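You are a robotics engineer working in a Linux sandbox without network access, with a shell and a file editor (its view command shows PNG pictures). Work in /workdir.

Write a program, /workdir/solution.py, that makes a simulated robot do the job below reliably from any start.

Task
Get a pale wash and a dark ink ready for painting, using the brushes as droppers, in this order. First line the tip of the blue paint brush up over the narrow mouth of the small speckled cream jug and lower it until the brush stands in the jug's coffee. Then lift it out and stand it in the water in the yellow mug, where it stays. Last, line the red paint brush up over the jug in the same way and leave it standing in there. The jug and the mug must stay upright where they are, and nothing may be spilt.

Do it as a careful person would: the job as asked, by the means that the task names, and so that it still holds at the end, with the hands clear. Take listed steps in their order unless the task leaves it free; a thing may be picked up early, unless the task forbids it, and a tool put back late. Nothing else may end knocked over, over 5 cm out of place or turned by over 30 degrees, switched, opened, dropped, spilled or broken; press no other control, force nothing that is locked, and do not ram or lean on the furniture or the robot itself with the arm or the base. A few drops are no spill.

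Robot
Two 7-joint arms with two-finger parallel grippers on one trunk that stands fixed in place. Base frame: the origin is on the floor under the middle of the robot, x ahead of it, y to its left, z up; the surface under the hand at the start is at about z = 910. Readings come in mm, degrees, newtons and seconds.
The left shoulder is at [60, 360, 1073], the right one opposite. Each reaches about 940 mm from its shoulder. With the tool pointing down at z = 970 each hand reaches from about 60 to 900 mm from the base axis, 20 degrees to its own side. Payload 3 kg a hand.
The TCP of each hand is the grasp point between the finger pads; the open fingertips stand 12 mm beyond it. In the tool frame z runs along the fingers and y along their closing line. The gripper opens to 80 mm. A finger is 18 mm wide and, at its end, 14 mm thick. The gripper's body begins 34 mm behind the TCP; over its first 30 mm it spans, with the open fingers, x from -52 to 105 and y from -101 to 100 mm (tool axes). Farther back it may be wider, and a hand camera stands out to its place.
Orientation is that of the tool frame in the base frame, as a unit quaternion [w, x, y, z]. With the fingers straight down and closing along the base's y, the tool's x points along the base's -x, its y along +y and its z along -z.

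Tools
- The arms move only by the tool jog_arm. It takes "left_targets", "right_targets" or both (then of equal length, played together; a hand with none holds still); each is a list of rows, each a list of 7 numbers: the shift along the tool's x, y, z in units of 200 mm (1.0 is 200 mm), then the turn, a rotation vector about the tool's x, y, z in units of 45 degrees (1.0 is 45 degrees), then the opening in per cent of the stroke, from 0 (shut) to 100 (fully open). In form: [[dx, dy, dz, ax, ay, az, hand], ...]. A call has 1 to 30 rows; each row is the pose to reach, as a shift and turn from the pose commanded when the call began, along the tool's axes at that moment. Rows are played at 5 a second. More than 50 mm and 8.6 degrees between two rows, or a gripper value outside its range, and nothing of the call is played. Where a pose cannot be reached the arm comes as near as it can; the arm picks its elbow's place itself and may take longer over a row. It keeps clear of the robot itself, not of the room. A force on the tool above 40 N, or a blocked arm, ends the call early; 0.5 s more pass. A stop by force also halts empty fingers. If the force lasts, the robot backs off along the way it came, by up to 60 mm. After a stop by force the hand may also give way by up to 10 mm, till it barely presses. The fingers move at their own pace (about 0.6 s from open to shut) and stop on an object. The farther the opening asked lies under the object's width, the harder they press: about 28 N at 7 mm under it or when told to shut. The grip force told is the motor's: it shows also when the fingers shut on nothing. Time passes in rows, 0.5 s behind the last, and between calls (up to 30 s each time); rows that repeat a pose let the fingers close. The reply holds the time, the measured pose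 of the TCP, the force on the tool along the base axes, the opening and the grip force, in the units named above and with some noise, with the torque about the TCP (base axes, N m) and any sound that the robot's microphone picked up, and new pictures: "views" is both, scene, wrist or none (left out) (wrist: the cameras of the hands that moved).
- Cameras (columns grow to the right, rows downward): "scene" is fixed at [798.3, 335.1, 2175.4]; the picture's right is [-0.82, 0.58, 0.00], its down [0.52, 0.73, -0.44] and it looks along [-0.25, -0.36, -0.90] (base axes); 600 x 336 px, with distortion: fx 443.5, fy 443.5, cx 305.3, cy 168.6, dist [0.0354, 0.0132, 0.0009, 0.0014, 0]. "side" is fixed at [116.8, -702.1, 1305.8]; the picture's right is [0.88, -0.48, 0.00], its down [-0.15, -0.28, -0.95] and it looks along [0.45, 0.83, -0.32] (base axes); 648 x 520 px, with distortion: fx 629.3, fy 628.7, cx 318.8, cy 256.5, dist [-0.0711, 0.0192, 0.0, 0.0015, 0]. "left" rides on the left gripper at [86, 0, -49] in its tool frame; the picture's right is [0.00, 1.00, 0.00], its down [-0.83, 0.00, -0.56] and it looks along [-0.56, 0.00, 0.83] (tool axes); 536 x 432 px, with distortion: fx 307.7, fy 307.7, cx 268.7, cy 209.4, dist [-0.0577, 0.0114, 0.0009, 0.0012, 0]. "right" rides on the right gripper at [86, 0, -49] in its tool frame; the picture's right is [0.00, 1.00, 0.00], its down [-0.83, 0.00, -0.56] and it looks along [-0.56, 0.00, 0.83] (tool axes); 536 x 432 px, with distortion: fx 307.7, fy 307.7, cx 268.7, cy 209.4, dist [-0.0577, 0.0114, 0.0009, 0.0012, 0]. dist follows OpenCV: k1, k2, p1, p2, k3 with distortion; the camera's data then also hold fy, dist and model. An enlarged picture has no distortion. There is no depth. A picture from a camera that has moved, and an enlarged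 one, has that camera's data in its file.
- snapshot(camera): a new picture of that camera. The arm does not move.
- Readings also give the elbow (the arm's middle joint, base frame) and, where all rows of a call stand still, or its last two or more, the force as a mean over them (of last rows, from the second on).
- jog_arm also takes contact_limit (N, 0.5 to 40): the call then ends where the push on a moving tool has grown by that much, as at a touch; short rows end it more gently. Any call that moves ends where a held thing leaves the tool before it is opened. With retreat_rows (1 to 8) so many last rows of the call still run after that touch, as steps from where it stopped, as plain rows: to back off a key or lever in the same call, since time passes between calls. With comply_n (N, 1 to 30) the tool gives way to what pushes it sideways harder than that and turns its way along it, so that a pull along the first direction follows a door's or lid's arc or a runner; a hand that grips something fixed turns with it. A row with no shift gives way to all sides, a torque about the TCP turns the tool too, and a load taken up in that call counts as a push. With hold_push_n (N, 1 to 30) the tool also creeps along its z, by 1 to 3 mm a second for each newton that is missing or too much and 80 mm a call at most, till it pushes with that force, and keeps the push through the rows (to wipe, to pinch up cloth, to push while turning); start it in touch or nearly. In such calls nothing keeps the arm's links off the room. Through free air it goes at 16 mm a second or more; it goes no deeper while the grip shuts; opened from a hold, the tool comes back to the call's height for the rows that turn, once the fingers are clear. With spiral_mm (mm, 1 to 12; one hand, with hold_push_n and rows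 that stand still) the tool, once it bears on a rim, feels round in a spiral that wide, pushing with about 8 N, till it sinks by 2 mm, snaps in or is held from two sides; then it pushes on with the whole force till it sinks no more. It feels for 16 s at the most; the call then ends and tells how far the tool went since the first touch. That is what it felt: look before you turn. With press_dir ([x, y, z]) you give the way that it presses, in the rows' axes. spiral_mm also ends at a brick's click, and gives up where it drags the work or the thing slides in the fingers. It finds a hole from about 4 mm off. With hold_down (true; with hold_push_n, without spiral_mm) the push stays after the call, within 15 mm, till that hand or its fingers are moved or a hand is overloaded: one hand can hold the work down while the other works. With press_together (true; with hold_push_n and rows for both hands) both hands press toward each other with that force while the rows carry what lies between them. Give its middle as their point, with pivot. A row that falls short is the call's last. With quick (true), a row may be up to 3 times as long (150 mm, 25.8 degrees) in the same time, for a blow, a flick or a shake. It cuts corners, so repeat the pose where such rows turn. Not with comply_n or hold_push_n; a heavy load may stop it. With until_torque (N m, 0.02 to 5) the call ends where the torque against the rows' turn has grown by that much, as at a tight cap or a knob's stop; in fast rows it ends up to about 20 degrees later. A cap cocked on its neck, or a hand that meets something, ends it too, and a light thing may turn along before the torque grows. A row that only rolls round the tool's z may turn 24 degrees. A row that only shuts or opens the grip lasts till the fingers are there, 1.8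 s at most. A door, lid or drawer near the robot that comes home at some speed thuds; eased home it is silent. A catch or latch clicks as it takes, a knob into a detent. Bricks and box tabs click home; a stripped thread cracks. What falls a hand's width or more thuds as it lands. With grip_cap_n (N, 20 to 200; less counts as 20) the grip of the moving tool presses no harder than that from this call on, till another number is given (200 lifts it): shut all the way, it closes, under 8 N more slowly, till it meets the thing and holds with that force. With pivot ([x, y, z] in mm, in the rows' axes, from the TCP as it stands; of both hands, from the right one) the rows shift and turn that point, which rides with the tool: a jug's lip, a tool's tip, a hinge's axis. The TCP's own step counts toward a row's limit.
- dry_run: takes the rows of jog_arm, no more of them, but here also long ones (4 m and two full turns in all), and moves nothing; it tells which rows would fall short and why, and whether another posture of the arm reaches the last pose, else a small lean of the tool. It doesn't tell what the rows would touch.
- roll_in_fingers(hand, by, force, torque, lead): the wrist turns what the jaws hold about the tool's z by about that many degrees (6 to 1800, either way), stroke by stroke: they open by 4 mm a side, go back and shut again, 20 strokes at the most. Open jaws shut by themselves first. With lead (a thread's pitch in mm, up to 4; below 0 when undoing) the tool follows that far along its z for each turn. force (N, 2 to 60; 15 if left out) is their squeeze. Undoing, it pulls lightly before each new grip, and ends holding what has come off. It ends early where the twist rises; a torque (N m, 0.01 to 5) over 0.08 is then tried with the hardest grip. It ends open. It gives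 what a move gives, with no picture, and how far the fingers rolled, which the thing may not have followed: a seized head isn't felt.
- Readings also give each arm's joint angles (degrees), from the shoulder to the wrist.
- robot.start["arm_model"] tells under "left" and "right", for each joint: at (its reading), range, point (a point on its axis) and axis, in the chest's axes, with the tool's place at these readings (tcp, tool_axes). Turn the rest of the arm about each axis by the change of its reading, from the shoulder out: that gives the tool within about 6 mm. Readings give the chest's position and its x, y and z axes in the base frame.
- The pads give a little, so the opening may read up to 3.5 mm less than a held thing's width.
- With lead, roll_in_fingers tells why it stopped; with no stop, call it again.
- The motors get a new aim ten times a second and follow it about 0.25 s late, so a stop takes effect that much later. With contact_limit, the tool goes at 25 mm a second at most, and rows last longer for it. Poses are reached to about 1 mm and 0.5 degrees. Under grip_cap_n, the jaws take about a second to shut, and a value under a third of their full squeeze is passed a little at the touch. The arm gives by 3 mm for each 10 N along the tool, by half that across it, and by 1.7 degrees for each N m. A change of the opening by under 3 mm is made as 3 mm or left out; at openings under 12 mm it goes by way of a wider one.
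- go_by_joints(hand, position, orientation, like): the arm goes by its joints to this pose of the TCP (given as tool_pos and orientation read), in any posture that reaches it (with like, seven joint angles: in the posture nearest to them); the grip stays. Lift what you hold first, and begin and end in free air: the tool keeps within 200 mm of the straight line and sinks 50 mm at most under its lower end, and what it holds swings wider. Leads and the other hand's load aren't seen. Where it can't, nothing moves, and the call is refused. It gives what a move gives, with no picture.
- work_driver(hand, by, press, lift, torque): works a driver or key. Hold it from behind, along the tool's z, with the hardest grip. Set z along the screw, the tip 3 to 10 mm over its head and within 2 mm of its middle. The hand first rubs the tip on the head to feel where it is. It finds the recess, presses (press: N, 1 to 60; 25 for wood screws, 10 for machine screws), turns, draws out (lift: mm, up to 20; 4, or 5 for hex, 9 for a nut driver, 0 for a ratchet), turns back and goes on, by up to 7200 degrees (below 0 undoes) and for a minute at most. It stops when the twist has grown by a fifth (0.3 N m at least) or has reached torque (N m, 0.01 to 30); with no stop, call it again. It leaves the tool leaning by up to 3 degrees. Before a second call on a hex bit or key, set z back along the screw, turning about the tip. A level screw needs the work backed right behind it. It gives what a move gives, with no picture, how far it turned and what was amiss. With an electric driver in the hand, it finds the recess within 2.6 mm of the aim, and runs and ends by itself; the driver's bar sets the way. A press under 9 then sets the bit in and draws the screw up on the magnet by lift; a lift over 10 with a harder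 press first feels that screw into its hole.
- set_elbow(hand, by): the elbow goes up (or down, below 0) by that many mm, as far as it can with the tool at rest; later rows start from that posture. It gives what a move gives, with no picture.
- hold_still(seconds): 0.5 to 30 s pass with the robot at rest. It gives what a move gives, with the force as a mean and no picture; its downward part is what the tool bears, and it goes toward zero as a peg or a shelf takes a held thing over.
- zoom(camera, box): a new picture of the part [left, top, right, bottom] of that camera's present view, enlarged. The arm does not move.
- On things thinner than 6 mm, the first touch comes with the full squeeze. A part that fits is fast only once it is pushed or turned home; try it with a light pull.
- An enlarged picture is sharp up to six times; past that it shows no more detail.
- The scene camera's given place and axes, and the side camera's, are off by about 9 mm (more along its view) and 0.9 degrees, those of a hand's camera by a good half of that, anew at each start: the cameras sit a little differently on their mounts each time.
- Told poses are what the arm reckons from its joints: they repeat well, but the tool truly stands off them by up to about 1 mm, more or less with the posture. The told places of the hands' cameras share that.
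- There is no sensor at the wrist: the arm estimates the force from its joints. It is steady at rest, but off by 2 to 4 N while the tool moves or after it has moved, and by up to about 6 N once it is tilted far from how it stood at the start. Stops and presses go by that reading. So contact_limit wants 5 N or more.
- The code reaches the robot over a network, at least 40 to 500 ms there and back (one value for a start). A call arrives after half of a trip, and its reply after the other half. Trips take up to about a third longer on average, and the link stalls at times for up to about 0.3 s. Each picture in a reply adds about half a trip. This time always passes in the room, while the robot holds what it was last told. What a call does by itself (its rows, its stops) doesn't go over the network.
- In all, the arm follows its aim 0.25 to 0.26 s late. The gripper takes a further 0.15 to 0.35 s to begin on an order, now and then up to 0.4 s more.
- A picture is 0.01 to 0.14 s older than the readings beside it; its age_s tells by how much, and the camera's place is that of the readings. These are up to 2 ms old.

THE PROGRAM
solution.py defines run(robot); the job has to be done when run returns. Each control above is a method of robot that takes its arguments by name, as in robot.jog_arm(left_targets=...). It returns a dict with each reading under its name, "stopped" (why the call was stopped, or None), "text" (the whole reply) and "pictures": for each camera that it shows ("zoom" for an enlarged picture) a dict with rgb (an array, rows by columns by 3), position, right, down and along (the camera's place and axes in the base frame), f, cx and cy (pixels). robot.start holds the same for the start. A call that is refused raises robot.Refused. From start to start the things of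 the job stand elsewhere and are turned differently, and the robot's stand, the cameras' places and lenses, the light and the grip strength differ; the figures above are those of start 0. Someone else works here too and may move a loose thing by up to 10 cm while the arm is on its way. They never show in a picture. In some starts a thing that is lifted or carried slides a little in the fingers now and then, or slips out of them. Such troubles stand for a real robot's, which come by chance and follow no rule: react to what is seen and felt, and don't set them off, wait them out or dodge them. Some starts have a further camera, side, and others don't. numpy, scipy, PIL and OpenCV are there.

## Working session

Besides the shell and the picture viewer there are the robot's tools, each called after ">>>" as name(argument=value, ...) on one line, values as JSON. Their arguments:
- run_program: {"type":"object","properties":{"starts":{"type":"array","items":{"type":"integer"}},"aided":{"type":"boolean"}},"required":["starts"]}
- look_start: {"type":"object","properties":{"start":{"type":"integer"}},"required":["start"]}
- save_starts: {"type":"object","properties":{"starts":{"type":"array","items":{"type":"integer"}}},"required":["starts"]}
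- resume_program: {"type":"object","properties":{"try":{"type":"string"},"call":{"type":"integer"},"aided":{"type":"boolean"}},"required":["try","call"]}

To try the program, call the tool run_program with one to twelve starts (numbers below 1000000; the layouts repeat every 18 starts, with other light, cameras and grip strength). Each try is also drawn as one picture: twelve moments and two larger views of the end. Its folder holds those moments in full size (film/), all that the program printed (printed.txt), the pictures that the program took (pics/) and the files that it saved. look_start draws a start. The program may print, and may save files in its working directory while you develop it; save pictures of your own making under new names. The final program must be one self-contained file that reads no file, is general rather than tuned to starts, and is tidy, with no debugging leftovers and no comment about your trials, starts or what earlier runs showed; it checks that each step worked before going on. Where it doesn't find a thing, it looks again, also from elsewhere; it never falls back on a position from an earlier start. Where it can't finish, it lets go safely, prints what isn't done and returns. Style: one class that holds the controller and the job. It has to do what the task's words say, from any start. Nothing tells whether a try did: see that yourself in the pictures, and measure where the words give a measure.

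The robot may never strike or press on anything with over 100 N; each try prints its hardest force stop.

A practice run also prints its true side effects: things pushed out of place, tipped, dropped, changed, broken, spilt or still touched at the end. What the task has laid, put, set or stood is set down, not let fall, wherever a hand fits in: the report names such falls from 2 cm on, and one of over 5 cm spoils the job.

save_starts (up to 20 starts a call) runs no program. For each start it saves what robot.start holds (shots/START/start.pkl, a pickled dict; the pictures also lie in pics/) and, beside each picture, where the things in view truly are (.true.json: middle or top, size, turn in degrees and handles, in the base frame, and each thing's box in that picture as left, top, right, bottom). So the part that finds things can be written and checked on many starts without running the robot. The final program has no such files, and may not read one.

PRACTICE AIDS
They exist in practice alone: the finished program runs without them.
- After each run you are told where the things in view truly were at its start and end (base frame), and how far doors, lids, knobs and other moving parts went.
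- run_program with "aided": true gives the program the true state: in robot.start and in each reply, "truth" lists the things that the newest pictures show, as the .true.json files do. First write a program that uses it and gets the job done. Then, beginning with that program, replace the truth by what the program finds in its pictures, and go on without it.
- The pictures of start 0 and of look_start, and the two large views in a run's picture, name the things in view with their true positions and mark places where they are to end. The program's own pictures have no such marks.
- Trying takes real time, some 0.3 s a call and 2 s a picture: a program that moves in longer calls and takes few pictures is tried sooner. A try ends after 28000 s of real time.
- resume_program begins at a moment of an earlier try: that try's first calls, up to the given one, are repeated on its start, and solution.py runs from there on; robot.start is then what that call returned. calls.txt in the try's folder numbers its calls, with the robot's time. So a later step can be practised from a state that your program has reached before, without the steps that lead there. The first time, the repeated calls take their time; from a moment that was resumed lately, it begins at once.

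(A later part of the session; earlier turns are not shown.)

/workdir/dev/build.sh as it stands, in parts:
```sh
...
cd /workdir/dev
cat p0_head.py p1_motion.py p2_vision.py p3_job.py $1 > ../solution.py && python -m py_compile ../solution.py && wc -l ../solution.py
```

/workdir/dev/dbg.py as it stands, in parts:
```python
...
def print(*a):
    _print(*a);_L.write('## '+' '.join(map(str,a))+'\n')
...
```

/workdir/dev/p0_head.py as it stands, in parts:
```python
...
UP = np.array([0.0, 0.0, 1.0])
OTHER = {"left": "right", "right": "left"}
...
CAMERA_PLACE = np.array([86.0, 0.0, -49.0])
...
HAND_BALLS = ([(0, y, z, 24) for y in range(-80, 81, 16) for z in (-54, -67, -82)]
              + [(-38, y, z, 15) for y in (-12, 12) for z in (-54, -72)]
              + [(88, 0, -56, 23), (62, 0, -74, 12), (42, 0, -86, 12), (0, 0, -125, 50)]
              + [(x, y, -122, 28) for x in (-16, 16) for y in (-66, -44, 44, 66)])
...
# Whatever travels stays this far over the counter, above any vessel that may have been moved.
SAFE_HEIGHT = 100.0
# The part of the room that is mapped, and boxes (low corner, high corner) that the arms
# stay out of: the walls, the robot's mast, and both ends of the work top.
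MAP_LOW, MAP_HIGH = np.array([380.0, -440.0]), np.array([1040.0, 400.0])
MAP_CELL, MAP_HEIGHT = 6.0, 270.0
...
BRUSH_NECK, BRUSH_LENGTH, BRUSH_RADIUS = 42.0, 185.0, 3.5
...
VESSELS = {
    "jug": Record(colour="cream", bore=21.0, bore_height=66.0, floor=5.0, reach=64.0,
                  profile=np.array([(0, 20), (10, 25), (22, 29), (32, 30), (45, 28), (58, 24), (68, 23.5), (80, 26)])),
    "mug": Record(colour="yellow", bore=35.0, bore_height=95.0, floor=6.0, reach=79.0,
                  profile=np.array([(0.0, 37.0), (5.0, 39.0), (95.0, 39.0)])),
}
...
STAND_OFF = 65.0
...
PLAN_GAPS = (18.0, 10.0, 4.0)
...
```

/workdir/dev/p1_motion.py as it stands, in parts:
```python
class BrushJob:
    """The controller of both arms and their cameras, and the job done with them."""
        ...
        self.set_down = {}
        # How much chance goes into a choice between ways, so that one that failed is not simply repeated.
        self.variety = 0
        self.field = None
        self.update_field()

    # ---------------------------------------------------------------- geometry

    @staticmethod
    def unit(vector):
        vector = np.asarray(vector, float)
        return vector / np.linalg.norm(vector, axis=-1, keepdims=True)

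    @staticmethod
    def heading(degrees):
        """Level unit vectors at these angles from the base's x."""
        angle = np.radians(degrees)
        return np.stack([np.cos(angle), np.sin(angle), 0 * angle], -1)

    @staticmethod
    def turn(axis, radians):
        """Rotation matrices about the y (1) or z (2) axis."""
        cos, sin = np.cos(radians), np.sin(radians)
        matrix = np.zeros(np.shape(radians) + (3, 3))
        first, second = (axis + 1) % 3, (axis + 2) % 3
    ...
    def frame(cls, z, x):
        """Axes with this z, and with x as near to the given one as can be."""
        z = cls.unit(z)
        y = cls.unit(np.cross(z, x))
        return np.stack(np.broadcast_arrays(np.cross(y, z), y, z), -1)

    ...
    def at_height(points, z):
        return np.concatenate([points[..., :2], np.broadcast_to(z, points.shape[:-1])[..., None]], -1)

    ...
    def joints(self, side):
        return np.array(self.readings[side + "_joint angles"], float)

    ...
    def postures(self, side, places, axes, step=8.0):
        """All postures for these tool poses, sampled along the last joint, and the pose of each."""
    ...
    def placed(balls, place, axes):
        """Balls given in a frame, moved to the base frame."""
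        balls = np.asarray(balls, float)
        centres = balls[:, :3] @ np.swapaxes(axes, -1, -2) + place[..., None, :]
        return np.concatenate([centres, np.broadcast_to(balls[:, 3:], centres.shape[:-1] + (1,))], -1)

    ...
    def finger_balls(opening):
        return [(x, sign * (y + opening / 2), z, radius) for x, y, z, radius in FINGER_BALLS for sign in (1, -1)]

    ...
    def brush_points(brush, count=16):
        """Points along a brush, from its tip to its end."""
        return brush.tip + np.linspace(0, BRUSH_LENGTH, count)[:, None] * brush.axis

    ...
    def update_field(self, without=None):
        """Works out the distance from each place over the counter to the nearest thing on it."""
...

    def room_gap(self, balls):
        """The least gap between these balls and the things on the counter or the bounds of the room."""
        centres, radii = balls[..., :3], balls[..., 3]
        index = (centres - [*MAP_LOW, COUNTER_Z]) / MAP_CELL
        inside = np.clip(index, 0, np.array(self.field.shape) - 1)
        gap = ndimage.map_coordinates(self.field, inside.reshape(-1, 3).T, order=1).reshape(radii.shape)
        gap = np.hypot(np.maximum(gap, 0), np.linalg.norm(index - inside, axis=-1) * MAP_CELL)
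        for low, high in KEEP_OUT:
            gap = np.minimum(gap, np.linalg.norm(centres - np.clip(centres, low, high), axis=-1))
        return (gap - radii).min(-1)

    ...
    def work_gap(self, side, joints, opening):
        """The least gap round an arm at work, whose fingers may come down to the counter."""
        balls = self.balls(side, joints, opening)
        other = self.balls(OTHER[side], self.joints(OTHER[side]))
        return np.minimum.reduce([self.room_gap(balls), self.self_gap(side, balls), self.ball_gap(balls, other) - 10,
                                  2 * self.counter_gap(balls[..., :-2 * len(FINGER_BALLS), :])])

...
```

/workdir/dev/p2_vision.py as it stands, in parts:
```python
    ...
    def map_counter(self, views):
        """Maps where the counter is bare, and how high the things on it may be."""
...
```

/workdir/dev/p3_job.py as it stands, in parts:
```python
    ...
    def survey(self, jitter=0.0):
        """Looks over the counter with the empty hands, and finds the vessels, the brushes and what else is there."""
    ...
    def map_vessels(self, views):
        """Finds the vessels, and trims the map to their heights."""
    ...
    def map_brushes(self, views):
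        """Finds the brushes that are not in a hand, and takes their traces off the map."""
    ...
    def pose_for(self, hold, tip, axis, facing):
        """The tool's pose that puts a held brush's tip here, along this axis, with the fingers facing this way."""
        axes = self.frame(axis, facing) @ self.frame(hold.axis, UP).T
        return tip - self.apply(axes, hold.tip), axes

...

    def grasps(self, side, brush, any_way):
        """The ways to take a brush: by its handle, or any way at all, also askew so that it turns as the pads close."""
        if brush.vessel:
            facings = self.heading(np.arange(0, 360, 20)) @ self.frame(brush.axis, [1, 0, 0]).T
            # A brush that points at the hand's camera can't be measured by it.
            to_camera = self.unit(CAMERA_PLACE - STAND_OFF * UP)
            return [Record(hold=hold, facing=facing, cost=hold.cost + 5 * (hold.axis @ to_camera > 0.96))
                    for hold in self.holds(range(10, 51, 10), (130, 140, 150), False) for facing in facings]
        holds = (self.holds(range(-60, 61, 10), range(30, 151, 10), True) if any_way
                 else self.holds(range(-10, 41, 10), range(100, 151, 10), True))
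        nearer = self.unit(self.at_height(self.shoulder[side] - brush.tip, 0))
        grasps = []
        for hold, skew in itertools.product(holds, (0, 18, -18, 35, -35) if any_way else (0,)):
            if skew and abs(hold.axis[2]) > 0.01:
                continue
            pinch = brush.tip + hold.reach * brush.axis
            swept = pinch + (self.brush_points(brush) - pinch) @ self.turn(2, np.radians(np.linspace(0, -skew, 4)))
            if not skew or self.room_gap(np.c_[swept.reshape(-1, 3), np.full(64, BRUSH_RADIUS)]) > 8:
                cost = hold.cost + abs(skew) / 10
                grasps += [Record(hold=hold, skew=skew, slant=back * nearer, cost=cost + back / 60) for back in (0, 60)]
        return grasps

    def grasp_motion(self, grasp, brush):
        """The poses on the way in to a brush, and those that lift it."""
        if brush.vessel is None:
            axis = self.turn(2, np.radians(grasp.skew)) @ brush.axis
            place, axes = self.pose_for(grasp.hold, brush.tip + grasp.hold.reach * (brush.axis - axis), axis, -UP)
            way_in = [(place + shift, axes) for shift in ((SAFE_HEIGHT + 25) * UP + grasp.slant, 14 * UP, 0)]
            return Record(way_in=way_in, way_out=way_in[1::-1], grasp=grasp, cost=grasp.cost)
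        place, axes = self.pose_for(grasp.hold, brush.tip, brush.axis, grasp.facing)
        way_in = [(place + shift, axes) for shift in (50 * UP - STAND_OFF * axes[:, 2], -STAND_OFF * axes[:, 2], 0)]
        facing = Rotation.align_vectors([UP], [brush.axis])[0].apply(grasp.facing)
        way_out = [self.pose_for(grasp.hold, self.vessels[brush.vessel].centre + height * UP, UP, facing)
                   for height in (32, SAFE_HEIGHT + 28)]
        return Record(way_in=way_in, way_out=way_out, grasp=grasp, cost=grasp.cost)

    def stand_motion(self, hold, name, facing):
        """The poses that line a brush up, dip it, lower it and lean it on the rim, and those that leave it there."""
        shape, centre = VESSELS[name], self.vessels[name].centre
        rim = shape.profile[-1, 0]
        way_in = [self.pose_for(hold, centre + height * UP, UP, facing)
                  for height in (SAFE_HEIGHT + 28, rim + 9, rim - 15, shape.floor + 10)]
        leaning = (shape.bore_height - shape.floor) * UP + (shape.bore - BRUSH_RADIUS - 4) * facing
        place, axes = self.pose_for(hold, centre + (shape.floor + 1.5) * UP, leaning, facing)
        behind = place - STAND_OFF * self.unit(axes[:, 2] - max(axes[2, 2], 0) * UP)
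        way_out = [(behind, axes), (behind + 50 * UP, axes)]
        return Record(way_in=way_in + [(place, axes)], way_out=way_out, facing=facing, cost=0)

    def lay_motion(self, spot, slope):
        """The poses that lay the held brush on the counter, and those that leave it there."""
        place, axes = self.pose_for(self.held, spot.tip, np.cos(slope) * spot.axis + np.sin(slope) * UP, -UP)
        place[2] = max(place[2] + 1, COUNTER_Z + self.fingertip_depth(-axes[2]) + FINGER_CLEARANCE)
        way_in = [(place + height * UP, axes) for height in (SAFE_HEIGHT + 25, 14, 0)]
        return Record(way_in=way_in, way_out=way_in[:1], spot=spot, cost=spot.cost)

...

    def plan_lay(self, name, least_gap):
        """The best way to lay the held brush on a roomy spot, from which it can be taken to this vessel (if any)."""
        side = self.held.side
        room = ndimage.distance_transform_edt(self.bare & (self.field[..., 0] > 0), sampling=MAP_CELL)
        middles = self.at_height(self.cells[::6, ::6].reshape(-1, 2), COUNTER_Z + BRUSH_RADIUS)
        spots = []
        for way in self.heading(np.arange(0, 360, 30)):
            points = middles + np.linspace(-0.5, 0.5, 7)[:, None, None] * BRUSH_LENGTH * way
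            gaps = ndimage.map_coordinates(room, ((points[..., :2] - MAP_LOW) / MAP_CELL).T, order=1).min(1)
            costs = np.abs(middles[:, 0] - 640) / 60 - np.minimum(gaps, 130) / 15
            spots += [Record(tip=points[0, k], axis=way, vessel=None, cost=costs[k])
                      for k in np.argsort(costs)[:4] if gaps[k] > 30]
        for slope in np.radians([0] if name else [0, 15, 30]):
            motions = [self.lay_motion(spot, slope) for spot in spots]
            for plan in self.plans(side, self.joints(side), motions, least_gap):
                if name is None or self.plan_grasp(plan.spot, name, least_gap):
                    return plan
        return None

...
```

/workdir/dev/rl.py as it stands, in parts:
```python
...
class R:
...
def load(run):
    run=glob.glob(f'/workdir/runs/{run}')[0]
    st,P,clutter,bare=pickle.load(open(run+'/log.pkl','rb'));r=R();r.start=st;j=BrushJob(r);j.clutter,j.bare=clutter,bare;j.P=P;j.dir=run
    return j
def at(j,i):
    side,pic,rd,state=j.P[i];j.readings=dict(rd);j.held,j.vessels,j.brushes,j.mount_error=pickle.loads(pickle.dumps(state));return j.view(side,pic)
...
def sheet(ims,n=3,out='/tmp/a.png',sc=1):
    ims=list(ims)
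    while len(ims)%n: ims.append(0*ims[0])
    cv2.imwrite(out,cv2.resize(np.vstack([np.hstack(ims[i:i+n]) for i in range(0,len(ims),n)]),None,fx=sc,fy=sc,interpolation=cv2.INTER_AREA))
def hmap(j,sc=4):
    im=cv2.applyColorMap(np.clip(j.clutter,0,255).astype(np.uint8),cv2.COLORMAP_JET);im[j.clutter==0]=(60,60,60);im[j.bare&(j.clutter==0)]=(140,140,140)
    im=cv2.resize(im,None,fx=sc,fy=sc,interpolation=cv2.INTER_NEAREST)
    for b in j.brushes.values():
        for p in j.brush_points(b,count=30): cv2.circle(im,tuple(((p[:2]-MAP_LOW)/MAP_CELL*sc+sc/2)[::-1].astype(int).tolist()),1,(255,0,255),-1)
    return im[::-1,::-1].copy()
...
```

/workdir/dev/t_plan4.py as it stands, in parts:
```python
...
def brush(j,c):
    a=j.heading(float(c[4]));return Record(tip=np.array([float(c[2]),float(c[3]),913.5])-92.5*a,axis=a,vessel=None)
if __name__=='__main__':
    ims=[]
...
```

View /tmp/a.png

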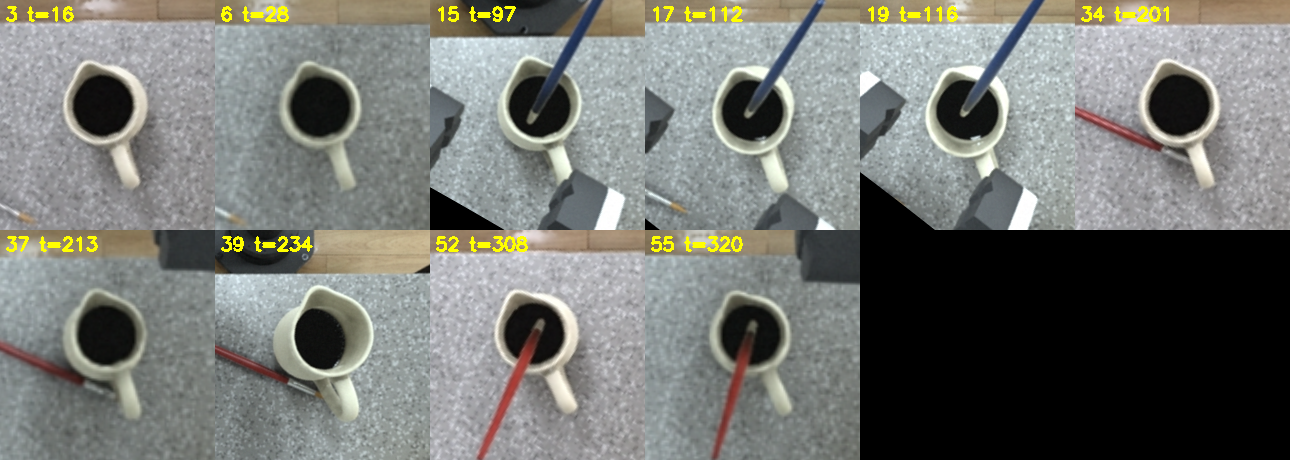

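```bash
cd /workdir/dev; cat > t_prep.py <<'E'
# cache the state after the first survey of each run
from rl import *
import os
out={}
for d in sorted(glob.glob('/workdir/runs/01[345]*'))[int(sys.argv[1])::2]:
    run=os.path.basename(d);j=load(run);L=open(d+'/dbg.txt').read().split(' survey(')[0];n=L.count('   pic')
    vs=[at(j,i) for i in range(n)];at(j,n);j.held=None;j.map_counter(vs);j.brushes={};j.map_vessels(vs);j.map_brushes(vs)
    T={t['name']:t for p in j.P[:n] for t in p[2].get('truth') or []}
    out[run]=dict(start=j.robot.start,readings={k:v for k,v in j.P[1][2].items()},clutter=j.clutter,bare=j.bare,vessels=j.vessels,brushes=j.brushes,T=T)
pickle.dump(out,open(f'/tmp/prep{sys.argv[1]}.pkl','wb'))
E
cat > pp.py <<'E'
from rl import *
S={**pickle.load(open('/tmp/prep0.pkl','rb')),**pickle.load(open('/tmp/prep1.pkl','rb'))}
def prep(run):
    s=pickle.loads(pickle.dumps(S[run]));r=R();r.start=s['start'];j=BrushJob(r)
    for k in('readings','clutter','bare','vessels','brushes','T'): setattr(j,k,s[k])
    j.update_field();return j
E
time (OMP_NUM_THREADS=1 python t_prep.py 0 & OMP_NUM_THREADS=1 python t_prep.py 1; wait); python - <<'E'
from pp import *
G={'jug':[],'mug':[]}
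for run in sorted(S):
    j=prep(run)
    for n,tn in(('jug','small coffee jug'),('mug','mug')):
        c=j.vessels[n].centre;w=j.unit(j.at_height(np.array(j.T[tn]['handles'][0])-c,0));p=c+np.linspace(30,VESSELS[n].reach-2,8)[:,None]*w
        G[n].append(round(j.room_gap(np.c_[p,np.zeros(8)][:,None]).max()))
for n in G: print(n,sorted(G[n]))
E
```

```text
jug [0, 0, 0, 0, 0, 0, 0, 0, 0, 0, 1, 1, 1, 1, 1, 1, 1, 1, 2, 2, 2, 2, 2, 2, 2, 3, 3, 3, 3, 3, 3, 3, 4, 4, 5, 5]
mug [0, 0, 0, 0, 0, 0, 0, 0, 0, 0, 0, 0, 0, 0, 0, 0, 0, 0, 0, 0, 0, 0, 0, 0, 0, 0, 0, 0, 0, 0, 0, 0, 0, 0, 0, 1]
real	1m20.043s
user	2m33.327s
sys	0m4.232s
```

```bash
cd /workdir/dev; mkdir -p bak2; cp p?_*.py bak2/; python - <<'E'
def sub(f,a,b):
    s=open(f).read();assert s.count(a)==1,(f,a,s.count(a));open(f,'w').write(s.replace(a,b))
H,M,V,J='p0_head.py','p1_motion.py','p2_vision.py','p3_job.py'
sub(M,'''    def room_gap(self, balls):
''','''    @staticmethod
    def depth_in(region, points):
        """How far these points lie inside a region of the map; below nought outside it."""
        depth = MAP_CELL * (ndimage.distance_transform_edt(region) - ndimage.distance_transform_edt(~region))
        cells = np.moveaxis((points[..., :2] - MAP_LOW) / MAP_CELL, -1, 0)
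        return ndimage.map_coordinates(depth, cells, order=1, mode="nearest")

    def room_gap(self, balls):
''')
s=open(J).read();a=s.index('    def grasps(');b=s.index('        place, axes = self.pose_for(grasp.hold, brush.tip, brush.axis, grasp.facing)')
s=s[:a]+'''    def draws(self, brush):
        """The shortest level moves that take a lying brush from under whatever may overhang it."""
        ways = self.heading(np.arange(0, 360, 30)) @ self.frame(UP, brush.axis).T
        moves = (np.array([0, 15, 30, 50, 75, 100])[:, None, None] * ways).reshape(-1, 3)[len(ways) - 1:]
        paths = self.brush_points(brush, count=32) + np.linspace(0, 1, 12)[:, None, None, None] * moves[:, None]
        gaps = self.depth_in(self.field[..., 0] > 0, paths).min(-1)
        clear = (gaps[-1] > 14) & (gaps.min(0) > np.minimum(gaps[0], 6) - 4)
        return moves[clear][:1 if clear[0] else 3]

    def grasps(self, side, brush, any_way):
        """The ways for a hand to take a brush: by its handle, or any way at all."""
        if brush.vessel:
            facings = self.heading(np.arange(0, 360, 20)) @ self.frame(brush.axis, [1, 0, 0]).T
            # A brush that points at the hand's camera can't be measured by it.
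            to_camera = self.unit(CAMERA_PLACE - STAND_OFF * UP)
            return [Record(hold=hold, facing=facing, cost=hold.cost + 5 * (hold.axis @ to_camera > 0.96))
                    for hold in self.holds(range(10, 51, 10), (130, 140, 150), False) for facing in facings]
        holds = list(self.holds(range(-60, 61, 10), range(30, 151, 10), True) if any_way
                     else self.holds(range(-10, 41, 10), range(100, 151, 10), True))
        nearer = self.unit(self.at_height(self.shoulder[side] - brush.tip, 0))
        grasps = []
        for draw, back in itertools.product(self.draws(brush), (0, 60)):
            rise = np.linspace(14 * UP, LIFT * UP + back * nearer, 12)
            path = (self.brush_points(brush) + draw + rise[:, None]).reshape(-1, 3)
            if not back or self.room_gap(np.c_[path, np.full(len(path), BRUSH_RADIUS)]) > 6:
                cost = (back + np.linalg.norm(draw)) / 60
                grasps += [Record(hold=hold, skew=0, draw=draw + 3 * UP, slant=back * nearer, cost=hold.cost + cost)
                           for hold in holds]
        return grasps

    def nudges(self, brush):
        """The ways to set the open fingers astride one end of a lying brush and sweep that end aside."""
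        nudges = []
        for reach, sign in itertools.product((20, 40, 145, 165), (1, -1)):
            sweep = sign * 70 * np.cross(UP, brush.axis)
            swept = brush.tip + np.linspace(reach, BRUSH_LENGTH / 2, 6)[:, None] * brush.axis + sweep
            room = self.depth_in(self.bare & (self.field[..., 0] > 0), swept).min()
            if room > 12:
                nudges += [Record(hold=hold, skew=skew, draw=sweep, slant=0, cost=(abs(skew) - room) / 20)
                           for hold in self.holds(range(-45, 46, 15), [reach], True) for skew in (0, 18, -18, 35, -35)]
        return nudges

    def grasp_motion(self, grasp, brush):
        """The poses on the way in to a brush, and those on the way out."""
        if brush.vessel is None:
            axis = self.turn(2, np.radians(grasp.skew)) @ brush.axis
            place, axes = self.pose_for(grasp.hold, brush.tip + grasp.hold.reach * (brush.axis - axis), axis, -UP)
            way_in = [(place + shift, axes) for shift in (LIFT * UP + grasp.slant, 14 * UP, 0)]
            way_out = [(spot + grasp.draw, axes) for spot, _ in way_in[::-1]]
            return Record(way_in=way_in, way_out=way_out, grasp=grasp, cost=grasp.cost)
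'''+s[b:]
open(J,'w').write(s)
sub(J,"for height in (32, SAFE_HEIGHT + 28)]","for height in (32, LIFT)]")
sub(J,"for height in (SAFE_HEIGHT + 28, rim + 9,","for height in (LIFT, rim + 9,")
sub(J,"for height in (SAFE_HEIGHT + 25, 14, 0)]","for height in (LIFT, 14, 0)]")
sub(H,"SAFE_HEIGHT = 100.0\n","SAFE_HEIGHT = 100.0\nLIFT = SAFE_HEIGHT + 28.0\n")
sub(J,'''        room = ndimage.distance_transform_edt(self.bare & (self.field[..., 0] > 0), sampling=MAP_CELL)
''','')
sub(J,'''            gaps = ndimage.map_coordinates(room, ((points[..., :2] - MAP_LOW) / MAP_CELL).T, order=1).min(1)
''','''            gaps = self.depth_in(self.bare & (self.field[..., 0] > 0), points).min(0)
''')
sub(M,'''        depth = MAP_CELL * (ndimage.distance_transform_edt(region) - ndimage.distance_transform_edt(~region))
        cells = np.moveaxis((points[..., :2] - MAP_LOW) / MAP_CELL, -1, 0)
        return ndimage.map_coordinates(depth, cells, order=1, mode="nearest")
''','''        region = np.pad(region, 1)
        depth = MAP_CELL * (ndimage.distance_transform_edt(region) - ndimage.distance_transform_edt(~region))
        cells = np.moveaxis((points[..., :2] - MAP_LOW) / MAP_CELL + 1, -1, 0)
        return ndimage.map_coordinates(depth, cells, order=1, mode="nearest")
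''')
sub(J,"gaps = self.depth_in(self.field[..., 0] > 0, paths).min(-1)","gaps = -self.depth_in(self.field[..., 0] <= 0, paths).max(-1)")
sub(J,'''    def plan_lay(''','''    def plan_nudge(self, brush, least_gap):
        """The best way to sweep a lying brush out of a tight spot, or None."""
        motions = [self.grasp_motion(nudge, brush) for nudge in self.nudges(brush)]
        plans = [next(self.plans(side, self.joints(side), motions, least_gap), None) for side in OTHER]
        return min(filter(None, plans), key=lambda plan: plan.total, default=None)

    def plan_lay(''')
E
cat > t_nd.py <<'E'
# random moves of the brushes; which get no grasp, and do nudges free them
from pp import *
k=int(sys.argv[1]);rng=np.random.default_rng(k+int(sys.argv[2]));seen=set();T0=time.time()
def first(f,*a):
    for g in PLAN_GAPS:
        p=f(*a,g)
        if p: p.gap=g;return p
def desc(p):
    h=p.grasp.hold; return f"{p.side[0]} g{p.gap:.0f} th{np.sign(h.axis[0]):+.0f}/{np.degrees(np.arcsin(-h.axis[2])):.0f} s{h.reach} sk{p.grasp.skew} d{np.linalg.norm(p.grasp.draw[:2]):.0f}"
runs=sorted(S);n=0
while time.time()-T0<float(sys.argv[3]):
    run=runs[rng.integers(len(runs))];j=prep(run);c=rng.choice(['blue','red'])
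    if c not in j.brushes or 'blue' not in j.brushes: continue
    b=j.brushes[c]
    if c=='red': del j.brushes['blue']
    j.update_field(without=c)
    for _ in range(6):
        d=rng.uniform(50,100)*j.heading(rng.uniform(0,360));m=Record(tip=b.tip+d,axis=b.axis,vessel=None);pts=j.brush_points(m,32)
        gap=-j.depth_in(j.field[...,0]<=0,pts).max()
        front=j.cells[j.bare][:,0].min()
        if gap<-4 or pts[:,0].min()<front or pts[:,0].max()>990 or pts[:,1].min()<-380: continue
        n+=1;log=f"{run[4:]} {c} {(m.tip+92.5*m.axis)[:2]} {np.degrees(np.arctan2(m.axis[1],m.axis[0])):.0f} gap{gap:.0f} draws{len(j.draws(m))}:"
        for t in range(5):
            p=first(j.plan_grasp,m,None)
            if p: log+=' GRASP '+desc(p);break
            p=first(j.plan_nudge,m)
            if not p: log+=' STUCK';break
            log+=' nudge '+desc(p);s=p.grasp.hold.reach;piv=85-2850/(s-85);ang=np.sign(np.cross(m.axis,p.grasp.draw)[2])*np.arctan(56/(s-piv))
            ang=np.clip(ang,-.55,.55);ax=j.turn(2,ang)@m.axis;m=Record(tip=m.tip+piv*(m.axis-ax),axis=ax,vessel=None)
        print(log,flush=True)
E
(OMP_NUM_THREADS=1 python t_nd.py 0 0 500 >/tmp/n0.txt 2>&1 & OMP_NUM_THREADS=1 python t_nd.py 1 0 500 > /tmp/n1.txt 2>&1; wait); cat /tmp/n[01].txt | wc -l; grep -c 'd[1-9][0-9]*$' /tmp/n[01].txt; grep -h 'nudge\|STUCK\|Error' /tmp/n[01].txt | cut -c1-200
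```

```text
2387
/tmp/n0.txt:73
/tmp/n1.txt:51
start48 red [ 875.6 -175.3] 98 gap66 draws1: STUCK
start48 red [ 873.3 -111.9] 98 gap59 draws1: STUCK
start48 red [ 892.6 -189.9] 98 gap51 draws1: STUCK
start48 red [ 888.6 -174.2] 98 gap53 draws1: STUCK
start48 red [ 900.5 -156.4] 98 gap39 draws1: STUCK
start27 blue [779.3 189. ] 69 gap22 draws1: STUCK
start44 red [ 904.1 -237.8] -106 gap22 draws1: STUCK
start27 blue [743.7 174.5] 69 gap50 draws1: nudge l g18 th+1/-45 s20 sk-18 d70 GRASP l g10 th+1/-20 s30 sk0 d0
start27 blue [733.9 215.6] 69 gap74 draws1: STUCK
start20 blue [867.4 -85.3] 94 gap39 draws1: STUCK
start23 blue [ 877.3 -158.2] -60 gap5 draws3: STUCK
start23 blue [ 722.9 -199. ] -60 gap9 draws3: nudge r g18 th+1/-15 s165 sk35 d70 GRASP r g18 th-1/-10 s130 sk0 d30
start49 red [ 881.  -227.9] -97 gap8 draws3: STUCK
start49 red [ 854.3 -134.3] -97 gap31 draws1: nudge r g10 th-1/45 s165 sk-35 d70 GRASP r g10 th-1/50 s140 sk0 d0
start20 blue [855.1 -63.8] 94 gap21 draws1: STUCK
start40 blue [649.9 101.1] 146 gap31 draws1: STUCK
start30 red [ 877.9 -191.1] 97 gap65 draws1: STUCK
start30 red [ 915.2 -141.3] 97 gap22 draws1: STUCK
start30 blue [818.2 121.1] -89 gap23 draws1: STUCK
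start45 blue [751.8 149.6] 70 gap36 draws1: STUCK
start45 blue [770.8 201. ] 70 gap36 draws1: STUCK
start48 red [835.1 -93.4] 98 gap61 draws1: nudge r g18 th+1/-45 s40 sk-18 d70 GRASP r g18 th-1/-20 s110 sk0 d0
start48 red [ 864.3 -192.9] 98 gap70 draws1: nudge r g18 th+1/-45 s145 sk-18 d70 GRASP r g18 th+1/20 s120 sk0 d0
start48 red [ 864.8 -231.8] 98 gap42 draws1: nudge r g18 th+1/-45 s165 sk-18 d70 GRASP r g18 th+1/20 s120 sk0 d0
start38 blue [748.8  47.3] 94 gap20 draws1: STUCK
start38 blue [834.2  33.9] 94 gap11 draws3: STUCK
start38 blue [780.9  32.1] 94 gap54 draws1: STUCK
start27 blue [758.4 213.5] 69 gap50 draws1: STUCK
start27 blue [760.9 171.1] 69 gap33 draws1: STUCK
start49 red [ 879.9 -148.3] -97 gap1 draws3: STUCK
start49 red [ 862.1 -130.2] -97 gap24 draws1: nudge r g4 th-1/45 s165 sk-35 d70 GRASP r g10 th-1/50 s150 sk0 d0
start41 blue [ 860.4 -123.7] -61 gap-0 draws3: STUCK
start40 blue [588.6  91.3] 147 gap47 draws1: nudge r g18 th+1/-45 s20 sk-18 d70 GRASP r g18 th-1/10 s30 sk0 d0
start49 red [ 868.2 -271.6] -97 gap15 draws1: STUCK
start49 red [ 882.8 -215.5] -97 gap-3 draws3: STUCK
start45 blue [786.5 153.7] 70 gap3 draws3: STUCK
start41 blue [834.9 -92.1] -61 gap10 draws3: nudge r g10 th-1/30 s20 sk-35 d70 GRASP r g18 th-1/-10 s80 sk0 d30
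start46 blue [821.  109.4] 103 gap11 draws3: nudge l g10 th+1/15 s165 sk35 d70 GRASP l g18 th+1/20 s140 sk0 d15
start22 blue [632.4 105. ] 147 gap39 draws1: STUCK
start41 blue [ 863.2 -139. ] -61 gap8 draws3: STUCK
start45 blue [758.6 146. ] 70 gap28 draws1: STUCK
start44 red [916.6 -92.9] -106 gap17 draws1: nudge r g18 th-1/45 s165 sk-18 d70 GRASP r g18 th+1/20 s150 sk0 d0
start22 blue [607.5  79.8] 147 gap47 draws1: nudge r g18 th-1/-15 s20 sk-18 d70 GRASP l g18 th+1/10 s40 sk0 d0
start22 blue [599.4  82.8] 147 gap44 draws1: nudge r g18 th+1/-45 s40 sk-18 d70 GRASP l g18 th+1/10 s50 sk0 d0
start48 red [ 855.  -107.8] 98 gap65 draws1: nudge r g18 th+1/-45 s40 sk-18 d70 GRASP r g18 th-1/-20 s100 sk0 d0
start48 red [ 858.9 -201.5] 98 gap66 draws1: nudge r g18 th+1/-45 s145 sk-18 d70 GRASP r g18 th+1/20 s120 sk0 d0
start48 red [ 881.3 -228.3] 98 gap31 draws1: nudge r g18 th-1/45 s40 sk35 d70 GRASP r g18 th-1/-20 s100 sk0 d0
start28 blue [831.5  50.5] 103 gap14 draws3: STUCK
start49 red [ 873.  -269.8] -97 gap10 draws3: STUCK
start49 red [ 866.6 -114.2] -97 gap21 draws1: STUCK
start28 blue [821.   57.6] 103 gap22 draws1: STUCK
start33 blue [895.2 -24.3] 158 gap9 draws3: STUCK
start33 blue [865.9   2.8] 158 gap38 draws1: STUCK
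start33 blue [896.3 -25.9] 158 gap8 draws3: STUCK
start46 blue [819.   70.8] 103 gap21 draws1: STUCK
start44 red [ 914.4 -142.8] -106 gap4 draws3: nudge r g18 th-1/45 s165 sk-18 d70 GRASP r g18 th+1/20 s130 sk0 d15
start44 red [ 922.5 -222.1] -106 gap-3 draws3: STUCK
start46 blue [830.1  97.2] 103 gap3 draws3: STUCK
start40 blue [579.3  80.3] 147 gap32 draws1: nudge r g18 th+1/-30 s20 sk-18 d70 GRASP r g18 th-1/10 s30 sk0 d0
start40 blue [592.4  76.3] 147 gap36 draws1: nudge r g18 th+1/-30 s20 sk-18 d70 GRASP r g18 th-1/20 s30 sk0 d0
start40 blue [634.2 101.4] 147 gap39 draws1: STUCK
start40 blue [655.9 107.1] 147 gap23 draws1: STUCK
start28 blue [818.4 128.2] 103 gap9 draws3: STUCK
start28 blue [817.8 156.3] 103 gap-1 draws3: STUCK
start28 blue [832.4  93.3] 103 gap1 draws3: STUCK
start43 blue [747.6 119.8] 95 gap14 draws3: STUCK
start48 blue [772.6 137.8] -88 gap66 draws1: nudge l g4 th+1/0 s40 sk18 d70 GRASP l g18 th-1/-10 s90 sk0 d0
start26 red [ 919.7 -133. ] -106 gap1 draws3: nudge r g18 th-1/45 s165 sk-18 d70 GRASP r g18 th+1/20 s140 sk0 d15
start26 red [ 896.6 -230.7] -106 gap26 draws1: STUCK
start40 blue [613.4 103.3] 146 gap49 draws1: STUCK
start38 blue [864.3 -51.2] 94 gap5 draws3: STUCK
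start30 red [ 877.9 -142.2] 97 gap59 draws1: STUCK
start30 red [ 872.2 -184.2] 97 gap70 draws1: STUCK
start30 red [ 882.6 -108.7] 97 gap50 draws1: STUCK
start41 blue [ 879.1 -177. ] -61 gap13 draws3: nudge r g10 th-1/-15 s20 sk35 d70 GRASP r g18 th-1/-10 s30 sk0 d30
start41 blue [843.7 -99.8] -61 gap7 draws3: STUCK
start45 blue [773.8 177.9] 70 gap25 draws1: STUCK
start22 blue [713.7  63.9] 147 gap31 draws1: STUCK
start20 blue [740.6  29.4] 94 gap19 draws1: STUCK
start20 blue [748.9  18.2] 94 gap28 draws1: STUCK
start20 blue [772.5  23.7] 94 gap49 draws1: STUCK
start41 blue [ 888.  -169.6] -61 gap-3 draws3: STUCK
start41 blue [827.6 -83.3] -61 gap17 draws1: nudge r g4 th-1/30 s40 sk-35 d70 GRASP r g18 th-1/-20 s110 sk0 d15
start27 blue [740.4 213. ] 69 gap67 draws1: STUCK
start41 blue [ 726.5 -167.1] -61 gap28 draws1: STUCK
start41 blue [ 875.6 -156.1] -61 gap5 draws3: STUCK
start22 blue [621.4  93.1] 147 gap55 draws1: STUCK
start48 red [863.2 -81.4] 98 gap37 draws1: nudge r g4 th+1/-45 s165 sk-35 d70 GRASP l g18 th-1/30 s130 sk0 d0
start48 red [ 866.4 -133.4] 98 gap69 draws1: nudge r g18 th+1/-45 s40 sk-35 d70 GRASP r g18 th-1/-20 s100 sk0 d0
start48 red [ 900.  -118.9] 98 gap34 draws1: STUCK
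start26 red [ 899.8 -243.6] -106 gap29 draws1: STUCK
start23 blue [ 872.1 -175.3] -60 gap18 draws1: nudge r g10 th-1/-15 s20 sk35 d70 GRASP r g18 th-1/0 s30 sk0 d15
start51 blue [877.7   7.7] 157 gap29 draws1: nudge l g10 th-1/15 s165 sk18 d70 GRASP r g18 th+1/20 s150 sk0 d0
start44 red [ 917.2 -248.2] -106 gap20 draws1: STUCK
start20 blue [860.  -57.9] 94 gap13 draws3: STUCK
start20 blue [895.8 -40. ] 94 gap5 draws3: STUCK
start20 blue [876.6 -91.2] 94 gap45 draws1: STUCK
start28 blue [818.3 123.5] 103 gap10 draws3: STUCK
start28 blue [818.9  48.9] 103 gap26 draws1: STUCK
start40 blue [724.5  65.4] 147 gap24 draws1: STUCK
start40 blue [671.2 101.6] 146 gap19 draws1: STUCK
start38 blue [792.   37.9] 94 gap52 draws1: STUCK
start38 blue [769.4  18.5] 94 gap43 draws1: STUCK
start38 blue [753.8  36.6] 94 gap28 draws1: STUCK
start38 blue [ 859.8 -109.3] 94 gap63 draws1: nudge r g18 th+1/-45 s20 sk-18 d70 GRASP r g18 th-1/-20 s90 sk0 d0
start30 red [ 897.6 -187. ] 97 gap45 draws1: STUCK
start26 red [ 909.9 -215.9] -106 gap9 draws3: STUCK
start26 red [ 901.8 -257.4] -106 gap37 draws1: STUCK
start45 blue [743.6 167.4] 70 gap49 draws1: nudge l g18 th+1/-30 s20 sk-18 d70 GRASP l g18 th+1/-10 s30 sk0 d0
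start48 red [846.6 -61. ] 98 gap29 draws1: nudge r g18 th+1/-45 s20 sk-18 d70 GRASP r g18 th-1/-10 s30 sk0 d0
start48 red [ 899.8 -143.3] 98 gap37 draws1: STUCK
start48 red [ 872.  -130.7] 98 gap63 draws1: STUCK
start48 red [ 894.1 -192.6] 98 gap50 draws1: STUCK
start40 blue [694.3  91.3] 147 gap15 draws1: STUCK
start20 blue [767.5  36.4] 94 gap40 draws1: STUCK
start20 blue [830.3   4.2] 94 gap16 draws1: STUCK
start23 blue [ 881.7 -174.4] -60 gap9 draws3: nudge r g4 th+1/-45 s20 sk35 d70 GRASP r g18 th-1/-10 s30 sk0 d30
start30 red [ 885.1 -222.5] 97 gap67 draws1: nudge r g18 th-1/45 s40 sk35 d70 GRASP r g18 th+1/-30 s110 sk0 d0
start30 red [ 879.  -163.6] 97 gap61 draws1: STUCK
start30 red [850.1 -85.3] 97 gap45 draws1: nudge r g18 th+1/-45 s40 sk-18 d70 GRASP r g18 th-1/-20 s90 sk0 d0
start30 red [ 868.8 -133.1] 97 gap67 draws1: nudge r g10 th+1/-45 s145 sk-35 d70 GRASP r g18 th-1/40 s120 sk0 d0
start49 red [ 855.4 -153.9] -97 gap27 draws1: nudge r g10 th-1/45 s145 sk-35 d70 GRASP r g18 th-1/40 s140 sk0 d0
start49 red [ 835.3 -117.6] -97 gap52 draws1: nudge r g18 th-1/45 s165 sk-35 d70 GRASP r g18 th+1/20 s120 sk0 d0
start48 blue [776.8 123.7] -88 gap63 draws1: STUCK
start48 blue [807.1 108. ] -88 gap33 draws1: STUCK
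start41 blue [826.7 -67.1] -61 gap12 draws3: nudge r g4 th-1/45 s40 sk-35 d70 GRASP r g4 th-1/-20 s110 sk0 d15
start33 blue [832.4  22.7] 158 gap27 draws1: STUCK
start38 blue [865.4 -78.6] 94 gap32 draws1: STUCK
start38 blue [761.8  18.7] 94 gap35 draws1: STUCK
start38 blue [766.5  33.4] 94 gap41 draws1: STUCK
start31 red [ 880.3 -124. ] -98 gap6 draws3: nudge r g18 th-1/45 s165 sk-18 d70 GRASP r g18 th+1/20 s130 sk0 d15
start49 red [ 863.7 -284.7] -97 gap17 draws1: STUCK
start49 red [ 863.1 -122.8] -97 gap24 draws1: nudge r g4 th-1/45 s165 sk-35 d70 GRASP r g4 th+1/20 s100 sk0 d0
start49 red [ 828.6 -139.2] -97 gap56 draws1: nudge r g18 th+1/15 s165 sk-35 d70 GRASP r g18 th+1/20 s140 sk0 d0
start44 red [ 902.4 -237.7] -106 gap24 draws1: STUCK
start44 red [ 904.9 -211. ] -106 gap10 draws3: STUCK
start25 blue [763.3 109. ] 95 gap31 draws1: nudge l g10 th+1/-30 s20 sk-35 d70 GRASP r g18 th-1/-20 s30 sk0 d0
start48 blue [781.5 132.3] -88 gap58 draws1: STUCK
start33 blue [858.  -25.6] 158 gap23 draws1: STUCK
start40 blue [638.8  92.6] 146 gap44 draws1: STUCK
start40 blue [653.4 101.7] 146 gap29 draws1: STUCK
start46 blue [822.6  91. ] 103 gap13 draws3: nudge l g4 th+1/15 s165 sk35 d70 GRASP l g18 th+1/20 s150 sk0 d0
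start46 blue [820.7 115.6] 103 gap10 draws3: STUCK
start46 blue [839.2  71.1] 103 gap-2 draws3: STUCK
start48 red [ 894.2 -164. ] 98 gap46 draws1: STUCK
start20 blue [781.8  31. ] 94 gap55 draws1: STUCK
start22 blue [631.5 107.3] 147 gap38 draws1: STUCK
start28 blue [834.9  69.8] 103 gap6 draws3: STUCK
start27 blue [748.8 175.8] 69 gap46 draws1: nudge l g18 th+1/-45 s20 sk-18 d70 GRASP l g10 th+1/-20 s30 sk0 d0
start20 blue [842.   28.3] 94 gap-0 draws3: STUCK
start20 blue [876.3 -88.6] 94 gap42 draws1: STUCK
start20 blue [884.  -44.3] 94 gap2 draws3: STUCK
start22 blue [581.3  88.2] 147 gap38 draws1: nudge r g18 th+1/-45 s20 sk-18 d70 GRASP l g18 th+1/10 s30 sk0 d0
start22 blue [696.4  76.9] 147 gap28 draws1: STUCK
start46 blue [825.5 131.2] 103 gap-4 draws3: STUCK
start48 blue [794.9 145.8] -88 gap44 draws1: STUCK
start48 blue [818.4  93.1] -88 gap22 draws1: nudge r g10 th-1/45 s165 sk-18 d70 GRASP r g18 th+1/20 s140 sk0 d15
start48 red [872.2 -80.4] 98 gap35 draws1: STUCK
start48 red [ 864.4 -126.2] 98 gap70 draws1: nudge r g18 th+1/-45 s40 sk-35 d70 GRASP r g18 th-1/-20 s100 sk0 d0
start28 blue [830.6  63.9] 103 gap12 draws3: STUCK
start40 blue [637.2 109.6] 147 gap31 draws1: STUCK
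start23 blue [ 874.  -164.8] -60 gap11 draws3: nudge r g4 th-1/-15 s20 sk35 d70 GRASP r g18 th-1/-10 s30 sk0 d30
start48 red [871.7 -88.4] 98 gap43 draws1: STUCK
start48 red [853.7 -78.3] 98 gap38 draws1: nudge r g18 th+1/-45 s40 sk-18 d70 GRASP r g18 th-1/-20 s80 sk0 d0
start48 red [ 893.1 -213.6] 98 gap40 draws1: STUCK
start49 red [ 874.  -239.5] -97 gap15 draws1: STUCK
start27 blue [748.1 191.4] 69 gap52 draws1: nudge l g10 th+1/-45 s20 sk-18 d70 GRASP l g4 th+1/-50 s30 sk0 d0
```

```bash
cd /workdir/dev; cat > t_nd2.py <<'E'
from pp import *
cases=[]
for f in('/tmp/n0.txt','/tmp/n1.txt'):
    for l in open(f):
        if 'nudge' in l or 'STUCK' in l:
            m=re.match(r'(\w+) (\w+) \[\s*(\S+)\s+(\S+)\s*\] (\S+) gap',l);cases.append(([r for r in S if r.endswith(m[1])][0],m[2],float(m[3]),float(m[4]),float(m[5]),'STUCK' in l))
def setup(c):
    j=prep(c[0])
    if c[1]=='red': del j.brushes['blue']
    j.update_field(without=c[1]);a=j.heading(c[4]);return j,Record(tip=np.array([c[2],c[3],913.5])-92.5*a,axis=a,vessel=None)
if __name__=='__main__':
    st=[c for c in cases if c[5]][::7];ims=[]
    for c in st:
        j,b=setup(c);ms=[j.grasp_motion(n,b) for n in j.nudges(b)];out=[]
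        pl,ax=(np.reshape([m.way_in[-1][k] for m in ms],s) for k,s in enumerate([(-1,3),(-1,3,3)]))
        for side in OTHER:
            hands=j.room_gap(j.placed(HAND_BALLS+j.finger_balls(34),pl,ax))>=4;q,ix=j.postures(side,pl[hands],ax[hands]);ok=j.work_gap(side,q,34)>=4 if len(q) else np.zeros(0,bool)
            out.append((len(set(ix)),len(set(ix[ok]))))
        print(c[0][4:],c[1:5],'motions',len(ms),'hand ok',hands.sum(),'reach/arm ok',out)
        j.brushes[c[1]]=b;im=hmap(j,2);cv2.putText(im,c[0][4:],(5,215),0,.5,(255,255,255),1);ims.append(im)
    sheet(ims,6)
E
python t_nd2.py
```

```text
start48 ('red', 875.6, -175.3, 98.0) motions 120 hand ok 71 reach/arm ok [(0, 0), (9, 7)]
start27 ('blue', 733.9, 215.6, 69.0) motions 180 hand ok 34 reach/arm ok [(34, 24), (16, 7)]
start30 ('red', 915.2, -141.3, 97.0) motions 240 hand ok 1 reach/arm ok [(0, 0), (0, 0)]
start27 ('blue', 758.4, 213.5, 69.0) motions 180 hand ok 10 reach/arm ok [(10, 4), (8, 2)]
start22 ('blue', 632.4, 105.0, 147.0) motions 0 hand ok 0 reach/arm ok [(0, 0), (0, 0)]
start33 ('blue', 895.2, -24.3, 158.0) motions 0 hand ok 0 reach/arm ok [(0, 0), (0, 0)]
start40 ('blue', 655.9, 107.1, 147.0) motions 0 hand ok 0 reach/arm ok [(0, 0), (0, 0)]
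start38 ('blue', 864.3, -51.2, 94.0) motions 120 hand ok 18 reach/arm ok [(0, 0), (2, 2)]
start20 ('blue', 740.6, 29.4, 94.0) motions 0 hand ok 0 reach/arm ok [(0, 0), (0, 0)]
start22 ('blue', 621.4, 93.1, 147.0) motions 0 hand ok 0 reach/arm ok [(0, 0), (0, 0)]
start28 ('blue', 818.3, 123.5, 103.0) motions 0 hand ok 0 reach/arm ok [(0, 0), (0, 0)]
start30 ('red', 897.6, -187.0, 97.0) motions 120 hand ok 21 reach/arm ok [(0, 0), (8, 3)]
start20 ('blue', 767.5, 36.4, 94.0) motions 120 hand ok 16 reach/arm ok [(0, 0), (6, 4)]
start38 ('blue', 761.8, 18.7, 94.0) motions 240 hand ok 22 reach/arm ok [(0, 0), (14, 9)]
start40 ('blue', 638.8, 92.6, 146.0) motions 0 hand ok 0 reach/arm ok [(0, 0), (0, 0)]
start28 ('blue', 834.9, 69.8, 103.0) motions 0 hand ok 0 reach/arm ok [(0, 0), (0, 0)]
start48 ('red', 872.2, -80.4, 98.0) motions 120 hand ok 10 reach/arm ok [(0, 0), (0, 0)]
```

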